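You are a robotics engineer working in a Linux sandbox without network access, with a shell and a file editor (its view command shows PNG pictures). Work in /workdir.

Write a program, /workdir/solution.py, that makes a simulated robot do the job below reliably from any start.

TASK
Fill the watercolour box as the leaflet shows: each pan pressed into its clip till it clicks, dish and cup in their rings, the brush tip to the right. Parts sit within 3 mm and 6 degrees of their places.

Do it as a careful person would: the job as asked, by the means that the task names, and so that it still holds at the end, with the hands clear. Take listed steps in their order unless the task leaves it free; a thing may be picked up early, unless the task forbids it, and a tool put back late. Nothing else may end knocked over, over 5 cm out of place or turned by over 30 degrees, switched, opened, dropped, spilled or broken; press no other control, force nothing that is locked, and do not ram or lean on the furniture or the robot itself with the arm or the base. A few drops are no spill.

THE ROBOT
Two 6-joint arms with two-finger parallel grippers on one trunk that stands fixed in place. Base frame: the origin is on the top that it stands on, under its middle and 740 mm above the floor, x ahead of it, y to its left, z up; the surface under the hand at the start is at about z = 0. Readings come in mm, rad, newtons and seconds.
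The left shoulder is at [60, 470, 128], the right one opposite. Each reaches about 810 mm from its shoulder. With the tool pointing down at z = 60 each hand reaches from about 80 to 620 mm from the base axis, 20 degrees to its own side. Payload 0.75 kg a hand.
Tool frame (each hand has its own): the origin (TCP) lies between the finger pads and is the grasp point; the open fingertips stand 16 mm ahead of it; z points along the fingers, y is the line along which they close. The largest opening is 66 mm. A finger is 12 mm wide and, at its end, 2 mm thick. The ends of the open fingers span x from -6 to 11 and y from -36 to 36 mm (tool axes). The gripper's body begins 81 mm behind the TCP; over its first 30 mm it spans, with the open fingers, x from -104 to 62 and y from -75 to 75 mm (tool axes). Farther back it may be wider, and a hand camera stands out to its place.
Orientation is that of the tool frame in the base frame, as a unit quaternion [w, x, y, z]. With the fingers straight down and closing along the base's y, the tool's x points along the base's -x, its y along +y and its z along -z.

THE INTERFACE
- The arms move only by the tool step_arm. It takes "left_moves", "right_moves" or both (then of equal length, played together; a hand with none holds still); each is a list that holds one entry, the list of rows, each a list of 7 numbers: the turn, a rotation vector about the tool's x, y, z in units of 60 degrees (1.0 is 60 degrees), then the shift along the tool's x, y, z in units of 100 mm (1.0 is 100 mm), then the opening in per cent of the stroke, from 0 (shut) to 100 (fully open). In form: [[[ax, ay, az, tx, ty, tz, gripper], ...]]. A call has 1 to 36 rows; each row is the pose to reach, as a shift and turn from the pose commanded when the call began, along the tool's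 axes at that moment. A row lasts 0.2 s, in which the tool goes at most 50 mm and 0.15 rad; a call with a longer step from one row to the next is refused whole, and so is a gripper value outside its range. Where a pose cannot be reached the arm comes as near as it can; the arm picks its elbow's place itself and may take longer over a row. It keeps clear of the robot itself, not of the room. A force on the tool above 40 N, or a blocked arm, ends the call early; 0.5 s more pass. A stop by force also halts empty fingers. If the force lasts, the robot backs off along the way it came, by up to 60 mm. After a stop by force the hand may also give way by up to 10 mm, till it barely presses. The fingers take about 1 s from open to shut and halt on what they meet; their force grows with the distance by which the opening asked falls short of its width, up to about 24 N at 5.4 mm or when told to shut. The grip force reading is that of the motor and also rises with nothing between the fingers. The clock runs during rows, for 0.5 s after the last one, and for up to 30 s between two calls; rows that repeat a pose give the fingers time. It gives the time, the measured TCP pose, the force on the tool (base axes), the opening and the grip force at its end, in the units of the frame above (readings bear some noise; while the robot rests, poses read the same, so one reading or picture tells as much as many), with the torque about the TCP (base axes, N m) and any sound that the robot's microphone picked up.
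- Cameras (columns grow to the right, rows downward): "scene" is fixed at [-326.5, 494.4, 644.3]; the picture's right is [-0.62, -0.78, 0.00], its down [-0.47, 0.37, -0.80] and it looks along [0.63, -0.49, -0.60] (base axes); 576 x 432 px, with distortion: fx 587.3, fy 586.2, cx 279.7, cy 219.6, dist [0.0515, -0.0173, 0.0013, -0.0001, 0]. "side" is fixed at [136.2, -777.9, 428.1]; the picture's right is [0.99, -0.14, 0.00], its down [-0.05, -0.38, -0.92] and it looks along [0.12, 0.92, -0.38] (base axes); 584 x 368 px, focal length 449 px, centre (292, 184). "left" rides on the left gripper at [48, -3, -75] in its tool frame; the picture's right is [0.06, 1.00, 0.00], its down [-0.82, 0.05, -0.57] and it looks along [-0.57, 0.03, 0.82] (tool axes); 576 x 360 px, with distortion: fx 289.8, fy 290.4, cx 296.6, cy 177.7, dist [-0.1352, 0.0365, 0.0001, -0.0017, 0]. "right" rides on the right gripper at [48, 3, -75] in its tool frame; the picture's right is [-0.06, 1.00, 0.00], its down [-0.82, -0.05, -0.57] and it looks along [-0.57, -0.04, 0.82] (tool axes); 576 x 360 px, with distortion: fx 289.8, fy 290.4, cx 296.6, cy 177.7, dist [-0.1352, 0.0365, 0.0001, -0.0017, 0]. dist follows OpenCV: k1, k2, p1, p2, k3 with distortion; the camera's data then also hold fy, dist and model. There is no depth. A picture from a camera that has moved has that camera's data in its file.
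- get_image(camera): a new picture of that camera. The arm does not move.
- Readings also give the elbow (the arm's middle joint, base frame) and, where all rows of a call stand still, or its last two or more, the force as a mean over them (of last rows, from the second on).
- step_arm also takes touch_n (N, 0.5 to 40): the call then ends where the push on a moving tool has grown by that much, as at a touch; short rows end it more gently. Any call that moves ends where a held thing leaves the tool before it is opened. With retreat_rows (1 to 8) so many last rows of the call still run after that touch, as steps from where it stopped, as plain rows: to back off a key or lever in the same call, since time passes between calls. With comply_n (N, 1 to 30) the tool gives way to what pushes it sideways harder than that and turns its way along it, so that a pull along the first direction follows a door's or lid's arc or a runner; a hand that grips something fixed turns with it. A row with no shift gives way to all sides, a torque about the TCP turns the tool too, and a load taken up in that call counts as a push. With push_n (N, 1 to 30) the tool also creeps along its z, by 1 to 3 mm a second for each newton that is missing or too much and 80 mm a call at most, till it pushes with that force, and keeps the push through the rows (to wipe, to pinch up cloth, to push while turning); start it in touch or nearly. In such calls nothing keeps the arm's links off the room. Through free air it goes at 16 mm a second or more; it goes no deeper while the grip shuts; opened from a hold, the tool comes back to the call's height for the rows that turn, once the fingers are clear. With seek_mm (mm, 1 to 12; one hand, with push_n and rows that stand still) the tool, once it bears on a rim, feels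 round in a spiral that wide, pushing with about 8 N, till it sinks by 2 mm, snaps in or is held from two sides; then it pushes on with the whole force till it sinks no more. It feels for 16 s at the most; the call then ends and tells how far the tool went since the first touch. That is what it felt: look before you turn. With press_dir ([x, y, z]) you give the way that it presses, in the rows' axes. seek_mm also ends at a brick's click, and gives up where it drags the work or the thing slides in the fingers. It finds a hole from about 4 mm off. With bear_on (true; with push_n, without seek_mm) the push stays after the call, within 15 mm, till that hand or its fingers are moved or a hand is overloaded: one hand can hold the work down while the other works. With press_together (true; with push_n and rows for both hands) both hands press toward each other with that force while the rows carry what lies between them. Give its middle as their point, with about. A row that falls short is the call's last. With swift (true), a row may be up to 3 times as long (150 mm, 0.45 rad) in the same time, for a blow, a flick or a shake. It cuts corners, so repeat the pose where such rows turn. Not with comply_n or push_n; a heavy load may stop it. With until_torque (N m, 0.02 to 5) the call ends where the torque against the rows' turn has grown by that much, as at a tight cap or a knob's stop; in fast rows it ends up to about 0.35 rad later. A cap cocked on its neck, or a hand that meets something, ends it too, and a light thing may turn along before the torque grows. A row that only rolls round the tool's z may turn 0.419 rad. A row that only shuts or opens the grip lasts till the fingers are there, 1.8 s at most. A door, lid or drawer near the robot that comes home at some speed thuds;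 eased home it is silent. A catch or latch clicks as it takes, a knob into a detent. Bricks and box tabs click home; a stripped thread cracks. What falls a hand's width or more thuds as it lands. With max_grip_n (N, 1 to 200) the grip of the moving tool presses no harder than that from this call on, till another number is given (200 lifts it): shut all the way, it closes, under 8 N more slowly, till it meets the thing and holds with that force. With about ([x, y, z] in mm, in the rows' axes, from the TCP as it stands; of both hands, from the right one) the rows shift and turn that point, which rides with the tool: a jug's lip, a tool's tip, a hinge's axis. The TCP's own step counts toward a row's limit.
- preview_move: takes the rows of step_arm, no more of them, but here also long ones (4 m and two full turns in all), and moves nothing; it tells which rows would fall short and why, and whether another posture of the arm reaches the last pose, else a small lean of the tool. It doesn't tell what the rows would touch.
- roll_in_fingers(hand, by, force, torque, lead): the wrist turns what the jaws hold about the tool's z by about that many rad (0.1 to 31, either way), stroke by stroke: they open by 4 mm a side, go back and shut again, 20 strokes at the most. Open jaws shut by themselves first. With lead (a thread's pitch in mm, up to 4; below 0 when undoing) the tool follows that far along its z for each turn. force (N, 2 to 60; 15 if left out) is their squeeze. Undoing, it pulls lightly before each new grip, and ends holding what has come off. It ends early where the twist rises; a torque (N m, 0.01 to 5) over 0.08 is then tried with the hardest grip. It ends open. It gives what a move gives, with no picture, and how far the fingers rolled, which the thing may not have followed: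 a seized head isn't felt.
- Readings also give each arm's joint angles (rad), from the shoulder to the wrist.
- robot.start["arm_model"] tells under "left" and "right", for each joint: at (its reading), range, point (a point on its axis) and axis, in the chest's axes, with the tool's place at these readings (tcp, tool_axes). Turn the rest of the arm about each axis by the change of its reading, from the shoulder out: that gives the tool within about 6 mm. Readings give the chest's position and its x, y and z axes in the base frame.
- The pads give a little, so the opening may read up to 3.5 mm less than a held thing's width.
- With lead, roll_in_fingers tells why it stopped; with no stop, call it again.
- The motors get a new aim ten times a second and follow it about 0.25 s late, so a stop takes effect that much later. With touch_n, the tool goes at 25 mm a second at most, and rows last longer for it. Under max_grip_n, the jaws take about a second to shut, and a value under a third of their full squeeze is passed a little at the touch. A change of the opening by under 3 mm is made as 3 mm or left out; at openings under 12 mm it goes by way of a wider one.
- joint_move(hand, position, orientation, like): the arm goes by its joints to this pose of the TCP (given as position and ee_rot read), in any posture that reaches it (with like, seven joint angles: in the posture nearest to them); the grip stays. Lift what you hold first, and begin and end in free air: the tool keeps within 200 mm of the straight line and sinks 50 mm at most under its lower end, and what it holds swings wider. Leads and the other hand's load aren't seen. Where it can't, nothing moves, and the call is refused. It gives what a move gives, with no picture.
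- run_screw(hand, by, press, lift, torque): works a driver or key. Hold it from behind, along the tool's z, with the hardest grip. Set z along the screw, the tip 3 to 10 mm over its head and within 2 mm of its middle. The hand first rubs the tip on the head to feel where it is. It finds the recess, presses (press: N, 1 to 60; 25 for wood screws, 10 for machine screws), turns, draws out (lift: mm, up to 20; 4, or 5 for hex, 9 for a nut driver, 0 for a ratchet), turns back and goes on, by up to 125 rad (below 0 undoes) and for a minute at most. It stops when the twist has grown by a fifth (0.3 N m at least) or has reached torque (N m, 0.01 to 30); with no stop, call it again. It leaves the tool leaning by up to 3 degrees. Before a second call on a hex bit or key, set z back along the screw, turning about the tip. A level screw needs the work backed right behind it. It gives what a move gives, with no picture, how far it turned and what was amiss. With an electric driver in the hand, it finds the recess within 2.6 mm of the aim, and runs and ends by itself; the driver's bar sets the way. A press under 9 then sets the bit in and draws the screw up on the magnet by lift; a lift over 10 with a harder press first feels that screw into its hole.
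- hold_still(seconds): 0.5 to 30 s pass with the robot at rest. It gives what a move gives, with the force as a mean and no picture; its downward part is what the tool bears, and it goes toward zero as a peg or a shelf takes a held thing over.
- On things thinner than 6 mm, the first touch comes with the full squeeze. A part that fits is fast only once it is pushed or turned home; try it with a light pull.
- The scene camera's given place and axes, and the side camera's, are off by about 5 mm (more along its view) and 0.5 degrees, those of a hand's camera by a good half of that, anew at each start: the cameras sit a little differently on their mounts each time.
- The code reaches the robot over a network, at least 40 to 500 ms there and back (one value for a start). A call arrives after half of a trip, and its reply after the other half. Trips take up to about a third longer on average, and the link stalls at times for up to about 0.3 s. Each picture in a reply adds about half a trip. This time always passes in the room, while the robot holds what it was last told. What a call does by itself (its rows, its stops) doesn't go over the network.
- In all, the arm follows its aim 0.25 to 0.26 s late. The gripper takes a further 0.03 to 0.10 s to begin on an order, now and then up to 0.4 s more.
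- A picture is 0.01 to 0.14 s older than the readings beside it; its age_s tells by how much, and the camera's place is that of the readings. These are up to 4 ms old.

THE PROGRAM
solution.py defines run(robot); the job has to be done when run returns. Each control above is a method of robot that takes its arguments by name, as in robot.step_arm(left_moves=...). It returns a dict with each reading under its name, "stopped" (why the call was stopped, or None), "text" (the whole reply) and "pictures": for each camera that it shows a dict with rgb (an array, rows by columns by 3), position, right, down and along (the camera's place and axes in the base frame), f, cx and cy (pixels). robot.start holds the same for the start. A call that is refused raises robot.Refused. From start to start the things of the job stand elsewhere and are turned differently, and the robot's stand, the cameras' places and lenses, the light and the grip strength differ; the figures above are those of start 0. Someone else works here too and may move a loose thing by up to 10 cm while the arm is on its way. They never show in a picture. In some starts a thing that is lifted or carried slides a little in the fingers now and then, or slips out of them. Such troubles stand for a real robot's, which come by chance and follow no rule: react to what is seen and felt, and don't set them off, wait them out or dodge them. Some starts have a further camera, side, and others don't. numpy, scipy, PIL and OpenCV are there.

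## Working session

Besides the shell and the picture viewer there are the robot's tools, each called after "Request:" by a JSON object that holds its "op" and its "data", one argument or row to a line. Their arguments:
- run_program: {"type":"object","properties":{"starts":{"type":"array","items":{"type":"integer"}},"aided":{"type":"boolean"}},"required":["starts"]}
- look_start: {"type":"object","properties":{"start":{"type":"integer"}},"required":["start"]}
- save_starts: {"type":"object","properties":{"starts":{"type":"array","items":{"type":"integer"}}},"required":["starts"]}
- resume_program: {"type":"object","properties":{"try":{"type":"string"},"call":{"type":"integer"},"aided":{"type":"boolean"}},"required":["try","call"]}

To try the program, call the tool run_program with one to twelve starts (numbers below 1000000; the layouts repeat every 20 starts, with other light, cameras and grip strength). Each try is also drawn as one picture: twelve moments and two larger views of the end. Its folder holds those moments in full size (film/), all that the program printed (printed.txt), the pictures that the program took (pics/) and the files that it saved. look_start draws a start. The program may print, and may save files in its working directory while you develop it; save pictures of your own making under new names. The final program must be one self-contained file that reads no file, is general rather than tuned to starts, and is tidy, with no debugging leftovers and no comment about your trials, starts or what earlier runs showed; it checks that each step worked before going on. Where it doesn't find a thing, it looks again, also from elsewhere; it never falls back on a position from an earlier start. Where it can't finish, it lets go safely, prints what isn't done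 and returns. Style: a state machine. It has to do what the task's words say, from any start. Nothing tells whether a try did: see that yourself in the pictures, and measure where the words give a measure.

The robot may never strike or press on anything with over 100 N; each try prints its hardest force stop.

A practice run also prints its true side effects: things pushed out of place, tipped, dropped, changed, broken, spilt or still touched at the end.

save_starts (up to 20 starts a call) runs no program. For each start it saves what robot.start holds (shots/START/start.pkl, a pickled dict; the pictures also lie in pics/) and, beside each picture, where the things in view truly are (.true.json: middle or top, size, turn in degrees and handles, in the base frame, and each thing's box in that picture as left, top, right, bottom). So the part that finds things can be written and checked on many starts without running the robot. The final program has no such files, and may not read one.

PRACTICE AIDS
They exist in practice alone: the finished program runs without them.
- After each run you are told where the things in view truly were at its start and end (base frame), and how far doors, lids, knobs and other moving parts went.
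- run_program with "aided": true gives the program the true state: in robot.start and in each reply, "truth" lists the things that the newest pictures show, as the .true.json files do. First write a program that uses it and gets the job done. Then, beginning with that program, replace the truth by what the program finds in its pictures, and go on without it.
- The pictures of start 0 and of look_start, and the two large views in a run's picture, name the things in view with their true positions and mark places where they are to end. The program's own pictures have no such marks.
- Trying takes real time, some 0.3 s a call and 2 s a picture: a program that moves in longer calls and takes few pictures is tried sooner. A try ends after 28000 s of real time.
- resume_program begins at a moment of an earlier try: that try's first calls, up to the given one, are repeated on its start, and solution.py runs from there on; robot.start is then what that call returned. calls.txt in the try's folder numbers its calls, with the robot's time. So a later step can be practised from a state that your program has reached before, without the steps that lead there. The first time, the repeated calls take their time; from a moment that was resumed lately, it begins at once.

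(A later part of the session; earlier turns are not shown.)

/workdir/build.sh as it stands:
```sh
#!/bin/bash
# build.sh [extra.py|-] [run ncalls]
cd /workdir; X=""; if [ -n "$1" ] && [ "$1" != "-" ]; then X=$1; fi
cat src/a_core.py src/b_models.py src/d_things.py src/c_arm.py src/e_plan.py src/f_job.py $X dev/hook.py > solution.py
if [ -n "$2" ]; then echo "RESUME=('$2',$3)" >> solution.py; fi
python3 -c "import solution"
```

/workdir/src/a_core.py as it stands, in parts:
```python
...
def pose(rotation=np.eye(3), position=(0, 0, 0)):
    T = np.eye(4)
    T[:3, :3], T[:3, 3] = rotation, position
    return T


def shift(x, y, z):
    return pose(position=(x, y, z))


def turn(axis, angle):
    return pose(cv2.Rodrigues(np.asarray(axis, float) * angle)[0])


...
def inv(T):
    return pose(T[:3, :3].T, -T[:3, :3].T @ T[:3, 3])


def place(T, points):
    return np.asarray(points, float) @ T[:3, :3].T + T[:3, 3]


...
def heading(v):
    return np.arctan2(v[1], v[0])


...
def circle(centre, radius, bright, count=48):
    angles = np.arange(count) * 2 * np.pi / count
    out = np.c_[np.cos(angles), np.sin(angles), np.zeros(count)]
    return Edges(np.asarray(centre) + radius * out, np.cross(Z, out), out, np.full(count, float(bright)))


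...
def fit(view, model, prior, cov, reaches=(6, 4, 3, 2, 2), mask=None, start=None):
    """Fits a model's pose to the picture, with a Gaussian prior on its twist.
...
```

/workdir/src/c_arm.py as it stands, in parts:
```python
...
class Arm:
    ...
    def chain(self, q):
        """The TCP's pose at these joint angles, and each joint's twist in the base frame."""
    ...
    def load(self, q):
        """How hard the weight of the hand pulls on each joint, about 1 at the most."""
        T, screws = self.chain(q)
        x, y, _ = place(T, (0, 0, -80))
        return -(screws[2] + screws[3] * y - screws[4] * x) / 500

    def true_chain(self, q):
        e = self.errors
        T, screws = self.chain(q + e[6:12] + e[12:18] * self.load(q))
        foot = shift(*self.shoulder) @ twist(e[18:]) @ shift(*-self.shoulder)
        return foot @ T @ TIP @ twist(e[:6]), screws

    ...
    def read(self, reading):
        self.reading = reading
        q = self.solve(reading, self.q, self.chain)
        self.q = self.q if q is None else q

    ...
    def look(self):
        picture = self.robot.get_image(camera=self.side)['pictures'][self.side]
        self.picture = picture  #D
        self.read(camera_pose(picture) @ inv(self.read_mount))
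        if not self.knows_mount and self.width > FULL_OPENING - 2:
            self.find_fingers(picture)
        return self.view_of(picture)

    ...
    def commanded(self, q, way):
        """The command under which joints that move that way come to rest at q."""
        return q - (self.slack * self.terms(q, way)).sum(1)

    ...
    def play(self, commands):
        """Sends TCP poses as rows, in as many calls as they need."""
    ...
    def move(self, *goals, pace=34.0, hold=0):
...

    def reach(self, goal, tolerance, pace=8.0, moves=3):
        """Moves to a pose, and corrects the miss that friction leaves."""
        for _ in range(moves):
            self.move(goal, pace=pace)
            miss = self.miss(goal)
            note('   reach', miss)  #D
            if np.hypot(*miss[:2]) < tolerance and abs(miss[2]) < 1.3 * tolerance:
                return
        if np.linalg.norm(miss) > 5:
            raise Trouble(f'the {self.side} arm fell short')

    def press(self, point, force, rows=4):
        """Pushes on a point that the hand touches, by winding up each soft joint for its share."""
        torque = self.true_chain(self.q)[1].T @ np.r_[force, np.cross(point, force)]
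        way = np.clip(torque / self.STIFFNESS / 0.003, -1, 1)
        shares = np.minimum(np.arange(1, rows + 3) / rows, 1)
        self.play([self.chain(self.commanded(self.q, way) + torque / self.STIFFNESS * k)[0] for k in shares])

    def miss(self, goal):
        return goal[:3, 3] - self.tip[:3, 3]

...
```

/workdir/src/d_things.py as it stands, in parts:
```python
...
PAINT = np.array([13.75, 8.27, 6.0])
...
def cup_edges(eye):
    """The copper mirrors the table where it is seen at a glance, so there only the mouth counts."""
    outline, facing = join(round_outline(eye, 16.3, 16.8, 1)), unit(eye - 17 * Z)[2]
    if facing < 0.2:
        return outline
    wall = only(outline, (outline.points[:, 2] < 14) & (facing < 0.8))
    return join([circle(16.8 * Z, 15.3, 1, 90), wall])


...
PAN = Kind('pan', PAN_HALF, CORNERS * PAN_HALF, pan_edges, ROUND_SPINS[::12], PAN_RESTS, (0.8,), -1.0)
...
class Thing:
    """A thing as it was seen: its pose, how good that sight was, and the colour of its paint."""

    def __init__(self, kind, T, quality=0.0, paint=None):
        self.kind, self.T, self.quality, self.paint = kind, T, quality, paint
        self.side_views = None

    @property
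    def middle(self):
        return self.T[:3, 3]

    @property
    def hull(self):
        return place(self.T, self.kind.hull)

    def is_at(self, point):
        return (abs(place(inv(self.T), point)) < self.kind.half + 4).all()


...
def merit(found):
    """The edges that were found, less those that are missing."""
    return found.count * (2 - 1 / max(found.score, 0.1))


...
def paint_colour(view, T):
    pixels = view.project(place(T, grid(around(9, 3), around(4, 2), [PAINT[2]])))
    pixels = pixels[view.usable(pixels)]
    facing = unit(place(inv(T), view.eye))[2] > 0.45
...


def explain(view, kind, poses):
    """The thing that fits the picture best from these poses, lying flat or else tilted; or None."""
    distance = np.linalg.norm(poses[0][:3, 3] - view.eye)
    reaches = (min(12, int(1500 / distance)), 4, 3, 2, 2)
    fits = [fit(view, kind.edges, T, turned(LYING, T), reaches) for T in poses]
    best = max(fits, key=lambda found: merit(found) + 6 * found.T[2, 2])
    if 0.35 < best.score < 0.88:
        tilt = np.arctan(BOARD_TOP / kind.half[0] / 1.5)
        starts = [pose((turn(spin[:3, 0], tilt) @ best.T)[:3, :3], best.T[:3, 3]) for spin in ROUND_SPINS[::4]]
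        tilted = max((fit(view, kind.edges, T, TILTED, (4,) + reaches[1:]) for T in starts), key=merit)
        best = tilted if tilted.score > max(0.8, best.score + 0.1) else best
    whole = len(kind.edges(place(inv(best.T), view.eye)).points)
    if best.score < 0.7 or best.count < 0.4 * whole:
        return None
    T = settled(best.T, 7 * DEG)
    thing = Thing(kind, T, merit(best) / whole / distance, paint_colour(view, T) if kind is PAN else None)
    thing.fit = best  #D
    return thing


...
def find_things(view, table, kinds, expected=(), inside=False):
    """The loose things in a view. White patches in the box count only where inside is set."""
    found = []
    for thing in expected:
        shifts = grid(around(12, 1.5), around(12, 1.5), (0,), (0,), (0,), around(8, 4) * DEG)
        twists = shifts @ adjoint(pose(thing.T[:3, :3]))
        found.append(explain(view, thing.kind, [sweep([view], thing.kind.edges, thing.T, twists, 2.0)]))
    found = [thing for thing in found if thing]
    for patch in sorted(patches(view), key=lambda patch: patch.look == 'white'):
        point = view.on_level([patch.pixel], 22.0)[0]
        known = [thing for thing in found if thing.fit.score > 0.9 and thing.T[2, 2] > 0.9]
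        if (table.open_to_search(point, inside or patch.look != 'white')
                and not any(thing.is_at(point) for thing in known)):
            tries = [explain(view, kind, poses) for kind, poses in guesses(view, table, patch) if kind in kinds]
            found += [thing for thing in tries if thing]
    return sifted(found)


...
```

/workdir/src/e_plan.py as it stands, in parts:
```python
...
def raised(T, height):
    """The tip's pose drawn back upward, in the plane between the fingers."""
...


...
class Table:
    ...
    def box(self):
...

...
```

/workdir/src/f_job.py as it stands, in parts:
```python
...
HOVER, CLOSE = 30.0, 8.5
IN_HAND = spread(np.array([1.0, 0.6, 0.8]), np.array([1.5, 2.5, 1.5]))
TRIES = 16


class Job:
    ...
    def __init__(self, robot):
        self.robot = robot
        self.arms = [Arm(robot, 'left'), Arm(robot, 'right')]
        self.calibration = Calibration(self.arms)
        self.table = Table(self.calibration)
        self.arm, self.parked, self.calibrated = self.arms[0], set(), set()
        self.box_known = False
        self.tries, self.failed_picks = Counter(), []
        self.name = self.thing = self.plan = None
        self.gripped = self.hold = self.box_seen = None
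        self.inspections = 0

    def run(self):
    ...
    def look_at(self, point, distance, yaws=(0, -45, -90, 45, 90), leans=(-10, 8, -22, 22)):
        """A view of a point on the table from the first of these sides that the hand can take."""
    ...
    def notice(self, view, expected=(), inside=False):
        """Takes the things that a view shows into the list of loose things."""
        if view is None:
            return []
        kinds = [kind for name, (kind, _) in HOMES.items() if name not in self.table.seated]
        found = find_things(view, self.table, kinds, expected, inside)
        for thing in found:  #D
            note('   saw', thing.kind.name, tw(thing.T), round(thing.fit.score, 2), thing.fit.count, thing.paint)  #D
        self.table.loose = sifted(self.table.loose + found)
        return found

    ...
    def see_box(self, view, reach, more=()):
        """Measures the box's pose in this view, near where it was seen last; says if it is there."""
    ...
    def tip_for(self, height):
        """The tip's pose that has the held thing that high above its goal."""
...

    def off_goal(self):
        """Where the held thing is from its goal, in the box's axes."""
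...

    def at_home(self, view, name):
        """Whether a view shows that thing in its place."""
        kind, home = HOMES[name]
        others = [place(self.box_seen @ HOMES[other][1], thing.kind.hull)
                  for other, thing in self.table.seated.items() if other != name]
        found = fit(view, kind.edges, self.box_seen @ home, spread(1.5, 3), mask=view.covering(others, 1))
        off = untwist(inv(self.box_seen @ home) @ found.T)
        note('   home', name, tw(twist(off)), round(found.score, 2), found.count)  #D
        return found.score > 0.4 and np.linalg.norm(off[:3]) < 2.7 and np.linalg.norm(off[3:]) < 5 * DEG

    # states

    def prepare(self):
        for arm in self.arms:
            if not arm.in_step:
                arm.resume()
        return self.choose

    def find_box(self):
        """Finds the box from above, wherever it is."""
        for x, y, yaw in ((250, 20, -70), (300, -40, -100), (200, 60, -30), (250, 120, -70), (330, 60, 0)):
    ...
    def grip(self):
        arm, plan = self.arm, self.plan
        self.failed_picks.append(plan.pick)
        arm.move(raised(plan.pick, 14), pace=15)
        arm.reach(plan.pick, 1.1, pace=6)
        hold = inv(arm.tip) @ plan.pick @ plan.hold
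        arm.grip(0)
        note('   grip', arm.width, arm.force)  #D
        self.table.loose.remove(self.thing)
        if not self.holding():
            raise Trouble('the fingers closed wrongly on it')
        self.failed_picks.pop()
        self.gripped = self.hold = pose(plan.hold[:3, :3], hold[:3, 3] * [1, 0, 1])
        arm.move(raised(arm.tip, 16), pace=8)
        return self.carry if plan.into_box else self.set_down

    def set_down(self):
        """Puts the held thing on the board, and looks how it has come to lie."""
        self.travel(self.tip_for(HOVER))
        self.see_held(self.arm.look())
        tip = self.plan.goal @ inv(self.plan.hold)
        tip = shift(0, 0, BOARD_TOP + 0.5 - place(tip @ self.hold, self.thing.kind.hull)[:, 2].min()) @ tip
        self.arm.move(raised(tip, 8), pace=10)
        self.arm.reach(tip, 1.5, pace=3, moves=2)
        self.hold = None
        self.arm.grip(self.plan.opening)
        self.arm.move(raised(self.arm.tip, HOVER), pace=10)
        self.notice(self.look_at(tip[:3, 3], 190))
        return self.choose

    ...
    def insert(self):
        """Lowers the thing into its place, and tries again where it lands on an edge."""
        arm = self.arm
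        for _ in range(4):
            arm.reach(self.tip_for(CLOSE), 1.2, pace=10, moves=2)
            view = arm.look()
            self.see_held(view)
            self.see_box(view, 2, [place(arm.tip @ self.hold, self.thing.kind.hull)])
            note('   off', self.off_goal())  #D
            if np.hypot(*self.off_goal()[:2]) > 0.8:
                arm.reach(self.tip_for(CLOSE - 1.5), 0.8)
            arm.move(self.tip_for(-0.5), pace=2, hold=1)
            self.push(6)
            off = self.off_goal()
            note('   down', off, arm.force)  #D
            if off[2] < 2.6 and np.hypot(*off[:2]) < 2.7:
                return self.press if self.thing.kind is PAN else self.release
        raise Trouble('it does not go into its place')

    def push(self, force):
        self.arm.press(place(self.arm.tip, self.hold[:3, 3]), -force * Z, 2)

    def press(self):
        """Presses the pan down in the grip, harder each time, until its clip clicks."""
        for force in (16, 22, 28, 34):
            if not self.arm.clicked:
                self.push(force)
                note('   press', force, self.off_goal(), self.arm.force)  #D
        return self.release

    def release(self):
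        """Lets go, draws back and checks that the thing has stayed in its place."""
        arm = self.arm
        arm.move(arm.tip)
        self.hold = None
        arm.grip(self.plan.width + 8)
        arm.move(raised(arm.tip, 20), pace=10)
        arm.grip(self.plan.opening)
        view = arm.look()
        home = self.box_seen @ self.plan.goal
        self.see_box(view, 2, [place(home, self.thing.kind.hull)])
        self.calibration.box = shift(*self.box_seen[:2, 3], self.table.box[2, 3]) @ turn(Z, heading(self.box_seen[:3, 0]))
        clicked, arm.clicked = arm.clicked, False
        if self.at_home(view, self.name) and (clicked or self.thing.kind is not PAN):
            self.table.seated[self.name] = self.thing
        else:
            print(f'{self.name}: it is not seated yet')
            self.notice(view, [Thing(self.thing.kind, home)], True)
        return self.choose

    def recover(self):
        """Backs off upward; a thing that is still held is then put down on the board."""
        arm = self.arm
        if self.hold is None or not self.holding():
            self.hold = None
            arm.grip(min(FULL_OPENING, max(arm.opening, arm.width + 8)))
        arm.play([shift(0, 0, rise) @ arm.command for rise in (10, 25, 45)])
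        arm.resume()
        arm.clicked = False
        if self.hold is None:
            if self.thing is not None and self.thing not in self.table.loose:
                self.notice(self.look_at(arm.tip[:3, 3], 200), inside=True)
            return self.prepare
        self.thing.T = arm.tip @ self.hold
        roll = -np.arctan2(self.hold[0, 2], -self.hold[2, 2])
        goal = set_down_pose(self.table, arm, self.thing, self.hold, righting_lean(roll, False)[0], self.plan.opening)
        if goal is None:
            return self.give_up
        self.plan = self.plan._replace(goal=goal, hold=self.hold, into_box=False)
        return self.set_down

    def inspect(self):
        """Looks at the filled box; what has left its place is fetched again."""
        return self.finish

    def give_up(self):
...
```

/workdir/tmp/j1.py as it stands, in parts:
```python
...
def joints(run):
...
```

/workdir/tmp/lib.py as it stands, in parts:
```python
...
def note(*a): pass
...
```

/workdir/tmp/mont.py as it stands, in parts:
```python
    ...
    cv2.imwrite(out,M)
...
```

```bash
cd /workdir && export OMP_NUM_THREADS=1 OPENBLAS_NUM_THREADS=1 && cat tmp/lib.py && cat > tmp/j2.py <<'E'
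exec(open('tmp/j1.py').read().split("if __name__")[0])
np.set_printoptions(precision=1,formatter={'float':lambda x:f'{x:6.1f}'},linewidth=250)
O=joints('012_start0')
pickle.dump(O,open('tmp/O12.pkl','wb'))
for o in O:
    if 57<o['i']<147 and o['z']<45: print(o['i'],len(o['C']),'z%.0f'%o['z'],'g%.0f'%o['grip'],'dc',(o['C'][-1]-o['c0'])[:5]*1e3,'dq',(o['q']-o['q0'])[:5]*1e3,'e',(o['q']-o['C'][-1])[:5]*1e3)
E
python3 tmp/j2.py
```

```text
import sys,pickle,time,json; sys.path[:0]=['dev','tmp','src']
exec(compile(''.join(open(f'src/{f}.py').read() for f in("a_core","b_models","d_things","c_arm","e_plan","f_job")),'all','exec'))
from mont import mont
np.set_printoptions(suppress=True,linewidth=200,precision=2)
def note(*a): pass
def tw(T): return (untwist(T)*[1,1,1,57.3,57.3,57.3]).round(2)
class Rb: pass
def load(run,ncal=8):
    """calibrates on the first pictures of each arm, returns all views"""
    st,log=pickle.load(open(f'runs/{run}/log.pkl','rb')); r=Rb(); r.start=st
    arms={s:Arm(r,s) for s in('left','right')}; C=Calibration(list(arms.values())); seen={'left':0,'right':0}; first=True; V=[]; truth=[]
    for ps in(0,1):
      for i,(n,kw,rep) in enumerate(log):
        if isinstance(rep,tuple) or n=='preview_move': continue
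        for t in rep.get('truth') or []:
            if not any(t['centre']==o['centre'] for o in truth): truth.append(t)
        if n!='get_image':
            for a in arms.values(): a.take(rep)
        elif kw['camera'] in arms:
            a=arms[kw['camera']]; r.get_image=lambda camera:rep
            if ps==0:
                if seen[a.side]>=ncal: continue
                v=a.look(); seen[a.side]+=1; f=C.search(a,v)[1] if first else C.track(a,v); first=False
                if C.sure(f): C.update(a,f)
            else:
                v=a.look(); v.i=i+1; v.side=a.side; v.tip=a.tip; v.raw=a.picture['rgb']; v.width=a.width; V.append(v)
    return C,arms,V,truth
def draw(v,items,crop=None,s=1):
    x0,y0,x1,y1=crop or (0,0,576,360); im=cv2.resize(np.ascontiguousarray(v.raw[y0:y1,x0:x1,::-1]),None,fx=s,fy=s,interpolation=cv2.INTER_CUBIC)
    for model,T in items:
        for u in v.project(place(T,model(place(inv(T),v.eye)).points)):
            x,y=np.rint((u-[x0,y0]+.5)*s-.5).astype(int)
            if 0<=x<im.shape[1]-1 and 0<=y<im.shape[0]-1: im[y:y+1+(s>2),x:x+1+(s>2)]=(255,0,255)
    return im
59 1 z32 g68 dc [  -0.1   31.8   11.3    4.8  -45.2] dq [  -0.1   28.3    2.1    3.9  -39.4] e [   0.2   -2.8   12.6   -4.5   -2.4]
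60 3 z14 g68 dc [   1.4   24.7   32.2    1.0  -34.4] dq [  -0.4   25.3   31.4    3.9  -37.9] e [  -1.7   -2.2   11.9   -1.7   -5.9]
61 2 z16 g68 dc [   1.1  -15.5  -20.0   -6.7    2.2] dq [  -0.0    0.7  -10.4   -1.7    3.6] e [  -2.8   14.0   21.4    3.3   -4.6]
62 1 z18 g68 dc [   0.1   -5.5   -5.6    3.0   -0.0] dq [   0.5    0.5   -7.9   -0.1    2.9] e [  -2.3   20.0   19.1    0.2   -1.6]
63 1 z18 g0 dc [   0.0    0.0    0.0    0.0    0.0] dq [  -0.4   -1.5    1.0    1.0   -2.5] e [  -2.7   18.5   20.1    1.2   -4.2]
64 2 z33 g0 dc [  -3.2  -31.8  -17.7   -2.1   41.7] dq [  -0.0  -24.1  -20.1   -1.2   42.4] e [   0.5   26.2   17.7    2.1   -3.5]
67 3 z30 g0 dc [ -10.5   19.9   70.2   17.1  -84.2] dq [  -4.2   15.9   58.2   15.7  -79.5] e [   7.7    2.4   11.1   -1.3    1.8]
68 1 z32 g0 dc [  -0.0  -25.4  -24.0   -7.0   -1.2] dq [  -2.9   -0.4   -9.4   -0.7   -7.8] e [   4.8   27.4   25.8    5.0   -4.8]
70 1 z31 g0 dc [  14.6   32.5   -5.5   -8.4    8.8] dq [   5.1    8.8   -9.1  -11.4   12.9] e [  -4.7    3.6   22.2    2.0   -0.6]
71 1 z32 g0 dc [  -7.8  -27.6    3.8    6.0   -2.1] dq [   1.1   -1.6   -1.2    1.8    2.1] e [   4.2   29.6   17.2   -2.2    3.6]
72 1 z32 g0 dc [  -3.0   10.1    4.1   -3.1    0.0] dq [  -0.6    1.1   -2.8    1.1   -1.3] e [   6.6   20.6   10.2    1.9    2.3]
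73 5 z26 g0 dc [   1.7   26.0   15.6   -1.9  -18.5] dq [  -0.5   12.8   -0.5   -1.6   -3.1] e [   4.4    7.4   -5.9    2.2   17.8]
74 4 z26 g0 dc [   4.4   15.2   -9.4   10.8    5.1] dq [  -0.3    2.8   -4.6    0.9    3.9] e [  -0.3   -5.0   -1.1   -7.7   16.5]
75 4 z25 g0 dc [  -0.3   18.5    2.8    9.3  -10.8] dq [  -0.2    1.6    1.8    0.5   -1.5] e [  -0.2  -21.9   -2.1  -16.6   25.8]
76 1 z25 g0 dc [  -0.2  -37.1  -16.9  -16.6   25.5] dq [  -0.1    4.2   -8.9    1.1    8.7] e [  -0.1   19.5    5.8    1.1    8.9]
77 1 z26 g58 dc [   0.0    0.0    0.0    0.0    0.0] dq [   0.4    0.2   -1.8   -0.5   -0.3] e [   0.3   19.7    4.1    0.7    8.6]
78 2 z44 g58 dc [  -1.2  -30.1  -48.4   -0.9   62.7] dq [  -0.1  -16.9  -33.0    3.4   47.3] e [   1.4   32.9   19.5    5.0   -6.8]
79 1 z45 g68 dc [   0.0    0.0    0.0    0.0    0.0] dq [  -0.0   -0.8   -1.3   -0.0    2.0] e [   1.4   32.2   18.2    5.0   -4.7]
83 1 z34 g68 dc [  -6.4   42.1   28.7   -5.1  -52.9] dq [  -0.1   24.7   32.9   -5.0  -54.0] e [   8.5    0.6    8.6    2.7   -3.4]
84 2 z19 g68 dc [   0.1   26.5   14.8   -1.1  -41.2] dq [  -2.0   32.4   10.5   -1.4  -43.1] e [   6.4    6.4    4.3    2.4   -5.3]
85 1 z23 g68 dc [   2.9  -28.0    0.0    2.4    6.9] dq [   0.3  -10.3    0.9   -0.8    5.5] e [   3.8   24.1    5.3   -0.8   -6.7]
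86 1 z20 g68 dc [  -0.8   21.9   -2.1    1.3   -0.1] dq [  -2.7    7.8    0.5   -0.2   -0.2] e [   2.0   10.0    7.9   -2.4   -6.7]
87 1 z20 g0 dc [   0.0    0.0    0.0    0.0    0.0] dq [  -1.3    0.3    0.3    3.6   -0.7] e [   0.6   10.2    8.2    1.2   -7.4]
88 2 z35 g0 dc [  -0.6  -47.0  -28.3    7.1   46.4] dq [  -0.5  -29.8  -17.6    6.4   42.9] e [   0.6   27.4   18.9    0.6  -10.9]
91 3 z32 g0 dc [ -12.8    8.5   81.5   22.6  -96.2] dq [  -7.4   13.3   56.4   16.7  -87.2] e [   3.9   12.2   -0.4   -3.5    0.2]
92 1 z32 g0 dc [   9.9  -26.4    3.8   -3.4    4.3] dq [  -0.4    0.4    1.3    1.5   10.4] e [  -6.3   39.1   -2.9    1.4    6.3]
94 6 z25 g0 dc [   0.6   49.5  -19.6   -5.6   -5.0] dq [   2.0   17.7   -9.5   -4.7   -4.0] e [  -5.0    7.3    7.2    2.3    7.3]
95 4 z25 g0 dc [  -5.0   10.6    6.1   10.4   -1.7] dq [  -0.1    0.8   -0.9   -0.0    0.1] e [  -0.1   -2.4    0.2   -8.2    9.0]
96 4 z24 g0 dc [  -0.1   17.2    6.7    7.7  -14.0] dq [  -1.1    2.1    0.0    3.2    1.2] e [  -1.1  -17.6   -6.5  -12.7   24.3]
97 1 z24 g0 dc [  -1.1  -37.2  -19.9  -12.7   27.4] dq [   0.8    0.6   -0.7   -2.0    0.9] e [   0.8   20.2   12.7   -2.0   -2.3]
98 1 z24 g58 dc [   0.0    0.0    0.0    0.0    0.0] dq [  -0.4    0.3   -1.0    1.4    4.3] e [   0.4   20.5   11.7   -0.7    2.0]
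99 2 z44 g58 dc [  -1.7  -29.0  -45.5   -3.8   61.1] dq [   0.0  -12.5  -42.7   -1.0   56.2] e [   2.2   37.0   14.5    2.2   -2.8]
104 2 z37 g68 dc [  -5.3   37.8   31.9  -18.6  -49.4] dq [  -1.4   24.3   26.4  -14.0  -43.2] e [   8.5    6.8   -0.8    6.0    4.2]
105 3 z22 g68 dc [   0.1   24.3   18.1  -15.9  -38.7] dq [  -0.3   26.8   15.1  -14.7  -37.1] e [   8.1    9.3   -3.8    7.2    5.9]
106 1 z22 g68 dc [   0.0  -26.9    2.1   -0.9   -1.0] dq [   0.1   -1.9    4.5   -9.4   -0.5] e [   8.2   34.3   -1.4   -1.3    6.4]
107 1 z23 g0 dc [   0.0    0.0    0.0    0.0    0.0] dq [  -1.8   -2.7    1.2    3.2   -2.0] e [   6.5   31.6   -0.2    1.9    4.4]
108 2 z40 g0 dc [   5.4  -28.3  -37.8   22.3   52.3] dq [  -1.1  -29.4  -23.4   26.0   46.4] e [  -0.1   30.5   14.2    5.7   -1.4]
113 3 z27 g0 dc [  -9.2   37.3   52.2   31.6  -78.3] dq [  -0.4   36.8   37.5   28.4  -75.9] e [   9.6   12.7   -1.0   -6.8    1.6]
114 1 z27 g0 dc [  -0.0  -25.7    0.9    2.2    6.2] dq [   1.0   -2.0    3.5   -0.0    4.3] e [  10.5   36.4    1.6   -9.0   -0.3]
116 2 z27 g0 dc [  18.4   40.7  -49.2  -43.9   40.5] dq [   4.5   14.3  -33.7  -34.7   36.5] e [  -3.3   10.1   17.1    0.2   -4.3]
117 5 z22 g0 dc [ -11.0   11.2   25.8   12.4  -25.7] dq [  -1.2    4.8   13.7    8.8  -21.9] e [   6.4    3.6    5.1   -3.4   -0.6]
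118 4 z22 g0 dc [   6.4    4.6   10.2  -11.9   10.1] dq [  -0.1    1.2   -1.7    0.4    2.7] e [  -0.1    0.2   -6.8    8.9   -7.9]
119 4 z22 g0 dc [  -0.1   18.2    9.1   -8.1   14.0] dq [   0.1    0.6   -0.9   -0.1    2.3] e [   0.1  -17.4  -16.8   17.0  -19.7]
120 4 z20 g0 dc [   0.1   10.7    5.6   -5.2    8.9] dq [   0.1    2.9   -0.7   -2.2   -0.2] e [   0.1  -25.3  -23.0   20.0  -28.8]
121 1 z20 g0 dc [   0.1  -46.5  -32.7   19.5  -27.9] dq [   0.5    0.5   -0.7   -2.4    0.4] e [   0.5   21.7    8.9   -1.9   -0.4]
122 1 z20 g58 dc [   0.0    0.0    0.0    0.0    0.0] dq [  -0.0   -0.2   -0.1   -0.0    0.3] e [   0.5   21.5    8.8   -2.0   -0.2]
123 2 z41 g58 dc [   0.8  -41.7  -33.5  -17.4   55.8] dq [   0.1  -32.1  -23.5  -14.2   56.9] e [  -0.2   31.1   18.8    1.2    0.9]
124 1 z44 g68 dc [   0.0    0.0    0.0    0.0    0.0] dq [   0.3   -4.4   -1.5    1.4   -8.2] e [   0.1   26.7   17.3    2.6   -7.3]
129 2 z35 g68 dc [  -3.0   36.4   28.7   -4.4  -46.9] dq [   0.0   30.1   17.3   -4.2  -37.3] e [   2.1    4.4    2.5    3.5   -0.1]
130 3 z20 g68 dc [   5.2   24.8   15.6    1.3  -39.9] dq [   2.1   28.4   13.6   -0.2  -39.6] e [  -1.0    7.9    0.4    1.9    0.2]
131 1 z20 g0 dc [   0.0    0.0    0.0    0.0    0.0] dq [   0.7    1.6   -0.0   -0.9    0.1] e [  -0.3    9.5    0.4    1.1    0.3]
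132 2 z36 g0 dc [  -0.3  -47.2  -32.7    2.7   50.1] dq [   0.4  -27.5  -18.5    2.8   45.9] e [   0.4   29.2   14.5    1.2   -3.9]
136 3 z30 g0 dc [   6.9   51.7   -1.5    5.5  -33.2] dq [   0.5   47.4   -4.7    7.7  -23.9] e [  -5.5   10.3   10.8   -2.1   11.8]
137 1 z27 g0 dc [  -0.7   -9.5   16.5   -3.4   -2.5] dq [  -0.2   -0.4   11.9    0.5  -17.7] e [  -5.0   19.3    6.3    1.8   -3.4]
139 1 z28 g0 dc [  -4.5   14.2  -19.2    5.1   10.5] dq [   0.0    0.6   -4.5    0.1   12.1] e [  -0.5    5.7   21.0   -3.2   -1.8]
140 1 z28 g0 dc [  -0.5   -0.0    0.0   -0.8   -3.7] dq [  -0.3    0.7   -2.9   -0.7    1.7] e [  -0.3    6.3   18.1   -3.2    3.6]
141 1 z29 g0 dc [   0.9    0.0    8.8    1.1   -2.8] dq [   0.9   -0.9    1.3   -0.2  -10.0] e [  -0.2    5.5   10.6   -4.5   -3.6]
142 7 z21 g0 dc [  -2.4   10.8   16.5    4.3  -18.9] dq [  -0.3   10.5   10.9    6.4  -17.2] e [   1.9    5.2    5.0   -2.3   -1.8]
143 4 z20 g0 dc [   1.9    6.6   10.0  -10.9    7.4] dq [   0.3   -0.9    2.7    0.0   -3.8] e [   0.3   -2.3   -2.3    8.6  -13.0]
144 4 z20 g0 dc [   0.3   16.9   13.7   -8.5    8.2] dq [  -0.3    0.1   -0.4    0.6    2.7] e [  -0.3  -19.1  -16.5   17.7  -18.5]
145 4 z19 g0 dc [  -0.3   10.7    6.2   -4.6    9.6] dq [   0.5    2.6   -1.8   -2.4    1.3] e [   0.5  -27.2  -24.5   19.8  -26.8]
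146 1 z19 g0 dc [   0.5  -48.5  -34.3   19.3  -28.0] dq [   0.0   -1.1    2.7    0.1   -3.5] e [   0.0   20.1   12.5    0.6   -2.3]
```

```bash
cd /workdir && export OMP_NUM_THREADS=1 OPENBLAS_NUM_THREADS=1 && cat > tmp/j3.py <<'E'
import pickle,numpy as np
np.set_printoptions(precision=1,formatter={'float':lambda x:f'{x:6.1f}'},linewidth=250)
O=pickle.load(open('tmp/O12.pkl','rb'))
def test(sl,L,R,q0,thr,fr=0):
  res=[[] for _ in range(6)]
  for side in('left','right'):
    S=np.c_[np.zeros(6),[0,15,10,0,0,0],[5.5,13,10,3.5,4,6],np.zeros(6),np.zeros(6)]/1000
    P=np.array([np.diag([2e-3,1e-2,3e-3,sl,fr])**2]*6)
    for o in O:
        if o['side']!=side: continue
        contact=np.linalg.norm(o['F'])>9 or (o['z']<29 and o['grip']==0)
        dq=o['q']-o['q0']; C=np.vstack([o['c0'],o['C']]); last=C[-1]-C[-2]
        a=np.exp(-np.linalg.norm(dq[:5])/L)
        for j in range(6):
            F=np.diag([1,1,1,a,a]); S[j]=F@S[j]; P[j]=F@P[j]@F+np.diag([q0**2]*3+[sl**2*(1-a*a),fr**2*(1-a*a)])
            if contact or abs(dq[j])<thr or np.sign(last[j])!=np.sign(dq[j]) or abs(last[j])<0.002: continue
            w=np.sign(dq[j]); h=np.array([1,o['load'][j],-w,1,-w]); e=o['q'][j]-C[-1,j]; r=e-h@S[j]
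            if o['z']<40 and np.linalg.norm(dq)<0.3: res[j].append(r)
            g=P[j]@h/(h@P[j]@h+R*R); S[j]+=g*r; P[j]-=np.outer(g,h@P[j])
  return np.array([np.sqrt(np.mean(np.square(r)))*1e3 for r in res]),[len(r) for r in res]
print('now',*test(0,1,3e-3,4e-4,0.015))
for sl in(2e-3,4e-3):
 for fr in(0,2e-3,4e-3):
  for L in(0.2,0.6):
    for thr in(0.015,0.006):
      print(sl,fr,L,thr,*test(sl,L,2.5e-3,1e-4,thr,fr))
E
python3 tmp/j3.py
```

```text
now [   nan    3.9    5.9    5.9    4.4    7.7] [0, 50, 36, 19, 50, 19]
0.002 0 0.2 0.015 [   nan    4.1    5.8    5.9    4.2    7.3] [0, 50, 36, 19, 50, 19]
0.002 0 0.2 0.006 [   3.0    4.0    5.4    5.1    4.4    5.9] [4, 59, 54, 30, 57, 36]
0.002 0 0.6 0.015 [   nan    4.1    5.7    6.0    4.2    7.3] [0, 50, 36, 19, 50, 19]
0.002 0 0.6 0.006 [   3.0    4.0    5.4    5.1    4.4    5.9] [4, 59, 54, 30, 57, 36]
0.002 0.002 0.2 0.015 [   nan    3.8    5.7    5.7    4.2    7.2] [0, 50, 36, 19, 50, 19]
0.002 0.002 0.2 0.006 [   3.3    3.7    5.5    4.8    4.4    5.8] [4, 59, 54, 30, 57, 36]
0.002 0.002 0.6 0.015 [   nan    3.7    5.6    5.7    4.2    7.3] [0, 50, 36, 19, 50, 19]
0.002 0.002 0.6 0.006 [   3.3    3.7    5.4    4.8    4.4    5.8] [4, 59, 54, 30, 57, 36]
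0.002 0.004 0.2 0.015 [   nan    3.7    5.7    5.6    4.3    7.3] [0, 50, 36, 19, 50, 19]
0.002 0.004 0.2 0.006 [   3.9    3.7    5.8    4.8    4.5    5.8] [4, 59, 54, 30, 57, 36]
0.002 0.004 0.6 0.015 [   nan    3.7    5.6    5.7    4.4    7.4] [0, 50, 36, 19, 50, 19]
0.002 0.004 0.6 0.006 [   4.0    3.6    5.7    4.8    4.6    5.9] [4, 59, 54, 30, 57, 36]
0.004 0 0.2 0.015 [   nan    4.3    5.7    6.2    4.2    7.2] [0, 50, 36, 19, 50, 19]
0.004 0 0.2 0.006 [   3.3    4.1    5.4    5.1    4.5    5.8] [4, 59, 54, 30, 57, 36]
0.004 0 0.6 0.015 [   nan    4.3    5.6    6.4    4.3    7.4] [0, 50, 36, 19, 50, 19]
0.004 0 0.6 0.006 [   3.2    4.2    5.4    5.3    4.5    5.9] [4, 59, 54, 30, 57, 36]
0.004 0.002 0.2 0.015 [   nan    4.0    5.7    6.0    4.2    7.2] [0, 50, 36, 19, 50, 19]
0.004 0.002 0.2 0.006 [   3.5    3.9    5.4    4.9    4.4    5.8] [4, 59, 54, 30, 57, 36]
0.004 0.002 0.6 0.015 [   nan    3.9    5.5    6.1    4.2    7.3] [0, 50, 36, 19, 50, 19]
0.004 0.002 0.6 0.006 [   3.4    3.9    5.3    5.0    4.4    5.9] [4, 59, 54, 30, 57, 36]
0.004 0.004 0.2 0.015 [   nan    3.8    5.7    5.8    4.2    7.2] [0, 50, 36, 19, 50, 19]
0.004 0.004 0.2 0.006 [   3.8    3.7    5.5    4.8    4.4    5.7] [4, 59, 54, 30, 57, 36]
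0.004 0.004 0.6 0.015 [   nan    3.6    5.5    5.9    4.2    7.3] [0, 50, 36, 19, 50, 19]
0.004 0.004 0.6 0.006 [   3.8    3.6    5.3    4.9    4.4    5.9] [4, 59, 54, 30, 57, 36]
numpy/_core/fromnumeric.py:3860: RuntimeWarning: Mean of empty slice.
  return _methods._mean(a, axis=axis, dtype=dtype,
numpy/_core/_methods.py:144: RuntimeWarning: invalid value encountered in scalar divide
  ret = ret.dtype.type(ret / rcount)
```

```bash
cd /workdir && export OMP_NUM_THREADS=1 OPENBLAS_NUM_THREADS=1 && cp -r src src_old2 && python3 - <<'E'
import re
def sub(f,a,b,n=1):
    s=open(f).read(); assert s.count(a)>=1,(f,a); s=s.replace(a,b) if n==0 else s.replace(a,b,n); open(f,'w').write(s)
d='src/d_things.py'; c='src/c_arm.py'; j='src/f_job.py'
sub(d,'circle(16.8 * Z, 15.3, 1, 90)','circle(16.8 * Z, 15.65, 1, 90)')
sub(d,'''    """A thing as it was seen: its pose, how good that sight was, and the colour of its paint."""

    def __init__(self, kind, T, quality=0.0, paint=None):
        self.kind, self.T, self.quality, self.paint = kind, T, quality, paint
''','''    """A thing as it was seen: its pose, how well it fitted, how good that sight was, and its paint."""

    def __init__(self, kind, T, score=0.0, quality=0.0, paint=None):
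        self.kind, self.T, self.score, self.quality, self.paint = kind, T, score, quality, paint
''')
sub(d,'''    thing = Thing(kind, T, merit(best) / whole / distance, paint_colour(view, T) if kind is PAN else None)
    thing.fit = best  #D
    return thing
''','''    paint = paint_colour(view, T) if kind is PAN else None
    return Thing(kind, T, best.score, merit(best) / whole / distance, paint)
''')
sub(d,'thing.fit.score > 0.9','thing.score > 0.9')
sub(j,'round(thing.fit.score, 2), thing.fit.count,','round(thing.score, 2),')
sub(c,'''    def reach(self, goal, tolerance, pace=8.0, moves=3):
        """Moves to a pose, and corrects the miss that friction leaves."""''','''    def reach(self, goal, sideways, upward, pace=8.0, moves=3):
        """Moves to a pose, and corrects the miss that friction leaves until it is within these bounds."""''')
sub(c,'if np.hypot(*miss[:2]) < tolerance and abs(miss[2]) < 1.3 * tolerance:','if np.hypot(*miss[:2]) < sideways and abs(miss[2]) < upward:')
sub(j,'''        arm.move(raised(plan.pick, 14), pace=15)
        arm.reach(plan.pick, 1.1, pace=6)
''','''        arm.reach(raised(plan.pick, 12), 3.0, 4.0, pace=10, moves=2)
        arm.reach(plan.pick, 2.0, 1.2, pace=6, moves=6)
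''')
sub(j,'self.arm.reach(tip, 1.5, pace=3, moves=2)','self.arm.reach(tip, 4.0, 1.5, pace=3, moves=2)')
sub(j,'arm.reach(self.tip_for(CLOSE), 1.2, pace=10, moves=2)','arm.reach(self.tip_for(CLOSE), 1.5, 2.5, pace=10, moves=2)')
sub(j,'arm.reach(self.tip_for(CLOSE - 1.5), 0.8)','arm.reach(self.tip_for(CLOSE - 1.5), 1.0, 2.5, moves=4)')
sub(j,'if np.hypot(*self.off_goal()[:2]) > 0.8:','if np.hypot(*self.off_goal()[:2]) > 1.0:')
s=open(j).read()
a=s.index('    def push(self, force):'); b=s.index('    def recover(self):')
s=s[:a]+'''    def press(self):
        """Presses the pan down while it is still gripped."""
        self.press_until_click(place(self.arm.tip, self.hold[:3, 3]))
        return self.release

    def release(self):
        self.arm.move(self.arm.tip)
        self.hold, self.pressed_on_top = None, False
        self.arm.grip(self.plan.width + 8)
        return self.check

    def check(self):
        """Draws back and checks that the thing has stayed in its place."""
        arm = self.arm
        arm.move(raised(arm.tip, 20), pace=10)
        arm.grip(self.plan.opening)
        view = arm.look()
        home = self.box_seen @ self.plan.goal
        self.see_box(view, 2, [place(home, self.thing.kind.hull)])
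        x, y, _ = self.box_seen[:3, 3]
        self.calibration.box = shift(x, y, self.table.box[2, 3]) @ turn(Z, heading(self.box_seen[:3, 0]))
        in_place, fast = self.at_home(view, self.name), arm.clicked or self.thing.kind is not PAN
        if in_place and not fast and not self.pressed_on_top:
            return self.press_on_top
        arm.clicked = False
        if in_place and fast:
            self.table.seated[self.name] = self.thing
        else:
            print(f'{self.name}: it is not seated yet')
            self.notice(view, [Thing(self.thing.kind, home)], True)
        return self.choose

    def press_on_top(self):
        """Presses with the fingertips on a pan that lies in its clip but hasn't clicked."""
        arm, home = self.arm, self.box_seen @ self.plan.goal
        axes, top = (home @ inv(self.plan.hold))[:3, :3], place(home, PAINT * Z)
        tip = pose(axes, top + 5 * np.sign(axes[2, 0]) * axes[:, 0])
        self.pressed_on_top = True
        arm.grip(14)
        arm.reach(raised(tip, 7), 1.5, 2.5)
        arm.move(tip, pace=2, hold=1)
        self.press_until_click(top)
        arm.move(arm.tip)
        return self.check

'''+s[b:]
s=s.replace("            self.push(6)\n","            arm.press(place(arm.tip, self.hold[:3, 3]), 6)\n")
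s=s.replace('''    # states

''','''    def press_until_click(self, point):
        for force in PRESSES:
            if not self.arm.clicked:
                self.arm.press(point, force)
                note('   press', force, self.arm.tip[:3, 3], self.arm.force)  #D

    # states

''')
s=s.replace("TRIES = 16\n","PRESSES = (16, 22, 28, 33, 38)\nTRIES = 16\n")
s=s.replace("        self.inspections = 0\n","        self.pressed_on_top = self.inspected = False\n")
s=s.replace('''        """Looks at the filled box; what has left its place is fetched again."""
        return self.finish
''','''        """Looks at the things that no clip holds; what has left its place is fetched again."""
        doubted = [name for name, thing in self.table.seated.items() if thing.kind is not PAN]
        for yaw in (-70, -110, 0):
            view = doubted and self.look_at(place(self.table.box, (-10, -30, 0)), 190, (yaw,))
            self.box_seen = self.table.box
            if view and self.see_box(view, 6):
                doubted = [name for name in doubted if not self.at_home(view, name)]
        for name in doubted:
            print(f'{name}: it has left its place')
            del self.table.seated[name]
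            self.tries[name] += 4
        return self.choose if doubted else self.finish
''')
s=s.replace("        self.pressed_on_top = self.inspected = False\n","        self.pressed_on_top = False\n")
open(j,'w').write(s)
sub(c,'''    def press(self, point, force, rows=4):
        """Pushes on a point that the hand touches, by winding up each soft joint for its share."""
        torque = self.true_chain(self.q)[1].T @ np.r_[force, np.cross(point, force)]
        way = np.clip(torque / self.STIFFNESS / 0.003, -1, 1)
        shares = np.minimum(np.arange(1, rows + 3) / rows, 1)
        self.play([self.chain(self.commanded(self.q, way) + torque / self.STIFFNESS * k)[0] for k in shares])
''','''    def press(self, point, force):
        """Pushes down on a point that the hand touches, by winding up each soft joint for its share."""
        wind = force * self.true_chain(self.q)[1].T @ np.r_[-Z, np.cross(Z, point)] / self.STIFFNESS
        loose = self.commanded(self.q, np.clip(wind / 0.003, -1, 1))
        self.play([self.chain(loose + wind * share)[0] for share in (0.5, 1, 1, 1)])
''')
E
./build.sh
```

```text
(no output)
```

Request:
{"op": "run_program", "data": {
  "starts": [4,14,6],
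  "aided": true
}}

```text
start 4: the program ran to its end; ended at 1146 s after 560 calls; force stops 1, the hardest at 40 N; side effects: none; picture: runs/013_start4/film.png
truly, at the start (base frame, mm): porcelain mixing dish middle [309.0, -170.0, 20.0], turned -110.0 degrees; copper water cup middle [218.0, -251.0, 29.0], turned 77.0 degrees; pocket brush middle [126.0, -246.0, 23.0], turned -90.0 degrees; paint pan middle [267.0, 195.0, 18.0], turned -137.0 degrees; paint pan middle [50.0, 266.0, 6.0], turned -164.0 degrees; paint pan middle [306.0, 102.0, 18.0], turned -23.0 degrees; paint pan middle [83.0, 174.0, 18.0], turned 160.0 degrees; paint pan middle [305.0, 347.0, 18.0], turned 136.0 degrees; paint pan middle [337.0, 218.0, 18.0], turned -43.0 degrees; paint pan middle [140.0, 330.0, 18.0], turned -122.0 degrees; paint pan middle [227.0, 271.0, 18.0], turned -81.0 degrees; paint pan middle [135.0, 211.0, 18.0], turned -92.0 degrees; paint pan middle [206.0, 175.0, 18.0], turned 22.0 degrees; watercolour ware board middle [220.0, 10.0, 12.0], turned -90.0 degrees; enamel paint box middle [195.0, 10.0, 20.0], turned -90.0 degrees; watercolour box leaflet middle [507.0, -68.0, 133.0], turned -89.0 degrees
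truly, at the end (base frame, mm): porcelain mixing dish middle [237.0, -63.0, 24.0], turned -123.0 degrees; copper water cup middle [177.0, -63.0, 33.0], turned 77.0 degrees; pocket brush middle [140.0, 28.0, 27.0], turned -90.0 degrees; paint pan middle [238.0, 92.0, 22.0], turned -90.0 degrees; paint pan middle [114.0, 281.0, 18.0], turned -164.0 degrees; paint pan middle [306.0, 102.0, 18.0], turned -23.0 degrees; paint pan middle [83.0, 174.0, 18.0], turned 160.0 degrees; paint pan middle [239.0, -12.0, 22.0], turned -90.0 degrees; paint pan middle [182.0, 92.0, 22.0], turned 89.0 degrees; paint pan middle [182.0, 66.0, 22.0], turned -90.0 degrees; paint pan middle [182.0, 40.0, 22.0], turned -90.0 degrees; paint pan middle [183.0, 14.0, 22.0], turned -90.0 degrees; paint pan middle [183.0, -12.0, 22.0], turned 90.0 degrees
red: the left arm fell short
red: the left arm was stopped: stopped in row 1 (left hand): the force on the tool passed its limit at 40 N (the readings are from after the stop); the commanded pose is now the measured one
Not done: orange, red, pink

start 14: the program ran to its end; ended at 593 s after 365 calls; force stops 0; side effects: none; picture: runs/013_start14/film.png
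truly, at the start (base frame, mm): porcelain mixing dish middle [388.0, -241.0, 20.0], turned -89.0 degrees; copper water cup middle [356.0, -433.0, 16.0], turned 4.0 degrees; pocket brush middle [175.0, -297.0, 23.0], turned -90.0 degrees; paint pan middle [226.0, 151.0, 18.0], turned 178.0 degrees; paint pan middle [185.0, 213.0, 18.0], turned -88.0 degrees; paint pan middle [380.0, 136.0, 18.0], turned 17.0 degrees; paint pan middle [185.0, 109.0, 18.0], turned -85.0 degrees; paint pan middle [311.0, 229.0, 18.0], turned -164.0 degrees; paint pan middle [325.0, 161.0, 18.0], turned -91.0 degrees; paint pan middle [107.0, 252.0, 6.0], turned -161.0 degrees; paint pan middle [255.0, 213.0, 18.0], turned -93.0 degrees; paint pan middle [170.0, 155.0, 18.0], turned -147.0 degrees; paint pan middle [296.0, 92.0, 18.0], turned -89.0 degrees; watercolour ware board middle [270.0, -40.0, 12.0], turned -90.0 degrees; enamel paint box middle [245.0, -40.0, 20.0], turned -90.0 degrees; watercolour box leaflet middle [556.0, -74.0, 133.0], turned -90.0 degrees
truly, at the end (base frame, mm): porcelain mixing dish middle [282.0, -109.0, 24.0], turned -11.0 degrees; copper water cup middle [222.0, -109.0, 33.0], turned 52.0 degrees; pocket brush middle [185.0, -17.0, 27.0], turned -90.0 degrees; paint pan middle [284.0, 47.0, 22.0], turned 90.0 degrees; paint pan middle [284.0, 21.0, 22.0], turned 91.0 degrees; paint pan middle [284.0, -5.0, 22.0], turned -90.0 degrees; paint pan middle [284.0, -31.0, 22.0], turned 89.0 degrees; paint pan middle [284.0, -57.0, 22.0], turned -90.0 degrees; paint pan middle [228.0, 47.0, 22.0], turned -90.0 degrees; paint pan middle [228.0, 21.0, 22.0], turned -90.0 degrees; paint pan middle [228.0, -5.0, 22.0], turned -90.0 degrees; paint pan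 middle [228.0, -31.0, 22.0], turned -90.0 degrees; paint pan middle [228.0, -57.0, 22.0], turned -90.0 degrees; watercolour ware board middle [270.0, -40.0, 12.0], turned -90.0 degrees; enamel paint box middle [240.0, -35.0, 20.0], turned -90.0 degrees
The box is filled.

start 6: the program ran to its end; ended at 656 s after 465 calls; force stops 0; side effects: none; picture: runs/013_start6/film.png
truly, at the start (base frame, mm): porcelain mixing dish middle [399.0, -275.0, 20.0], turned -98.0 degrees; copper water cup middle [374.0, -378.0, 29.0], turned 37.0 degrees; pocket brush middle [225.0, -347.0, 23.0], turned -90.0 degrees; paint pan middle [305.0, 111.0, 18.0], turned -86.0 degrees; paint pan middle [134.0, 134.0, 6.0], turned -62.0 degrees; paint pan middle [352.0, 50.0, 18.0], turned 54.0 degrees; paint pan middle [184.0, 27.0, 18.0], turned 50.0 degrees; paint pan middle [340.0, 225.0, 18.0], turned 29.0 degrees; paint pan middle [367.0, 99.0, 18.0], turned 86.0 degrees; paint pan middle [152.0, 244.0, 10.0], turned 141.0 degrees; paint pan middle [305.0, 163.0, 18.0], turned -93.0 degrees; paint pan middle [146.0, 77.0, 6.0], turned 52.0 degrees; paint pan middle [305.0, 59.0, 18.0], turned -90.0 degrees; enamel paint box middle [295.0, -90.0, 20.0], turned -90.0 degrees; watercolour ware board middle [320.0, -90.0, 12.0], turned -90.0 degrees; watercolour box leaflet middle [580.0, -79.0, 133.0], turned -91.0 degrees
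truly, at the end (base frame, mm): porcelain mixing dish middle [331.0, -164.0, 24.0], turned -35.0 degrees; copper water cup middle [273.0, -164.0, 33.0], turned -57.0 degrees; pocket brush middle [236.0, -73.0, 27.0], turned -90.0 degrees; paint pan middle [336.0, -9.0, 22.0], turned -91.0 degrees; paint pan middle [335.0, -35.0, 22.0], turned 89.0 degrees; paint pan middle [335.0, -61.0, 22.0], turned 89.0 degrees; paint pan middle [335.0, -87.0, 22.0], turned 89.0 degrees; paint pan middle [335.0, -113.0, 23.0], turned 90.0 degrees; paint pan middle [280.0, -9.0, 22.0], turned 89.0 degrees; paint pan middle [279.0, -35.0, 22.0], turned 89.0 degrees; paint pan middle [279.0, -61.0, 22.0], turned -91.0 degrees; paint pan middle [279.0, -87.0, 22.0], turned 89.0 degrees; paint pan middle [279.0, -113.0, 22.0], turned -91.0 degrees; enamel paint box middle [291.0, -91.0, 20.0], turned -91.0 degrees; watercolour ware board middle [320.0, -90.0, 12.0], turned -90.0 degrees
teal: the left arm fell short
cup: it does not go into its place
cup: it is not seated yet
The box is filled.
```

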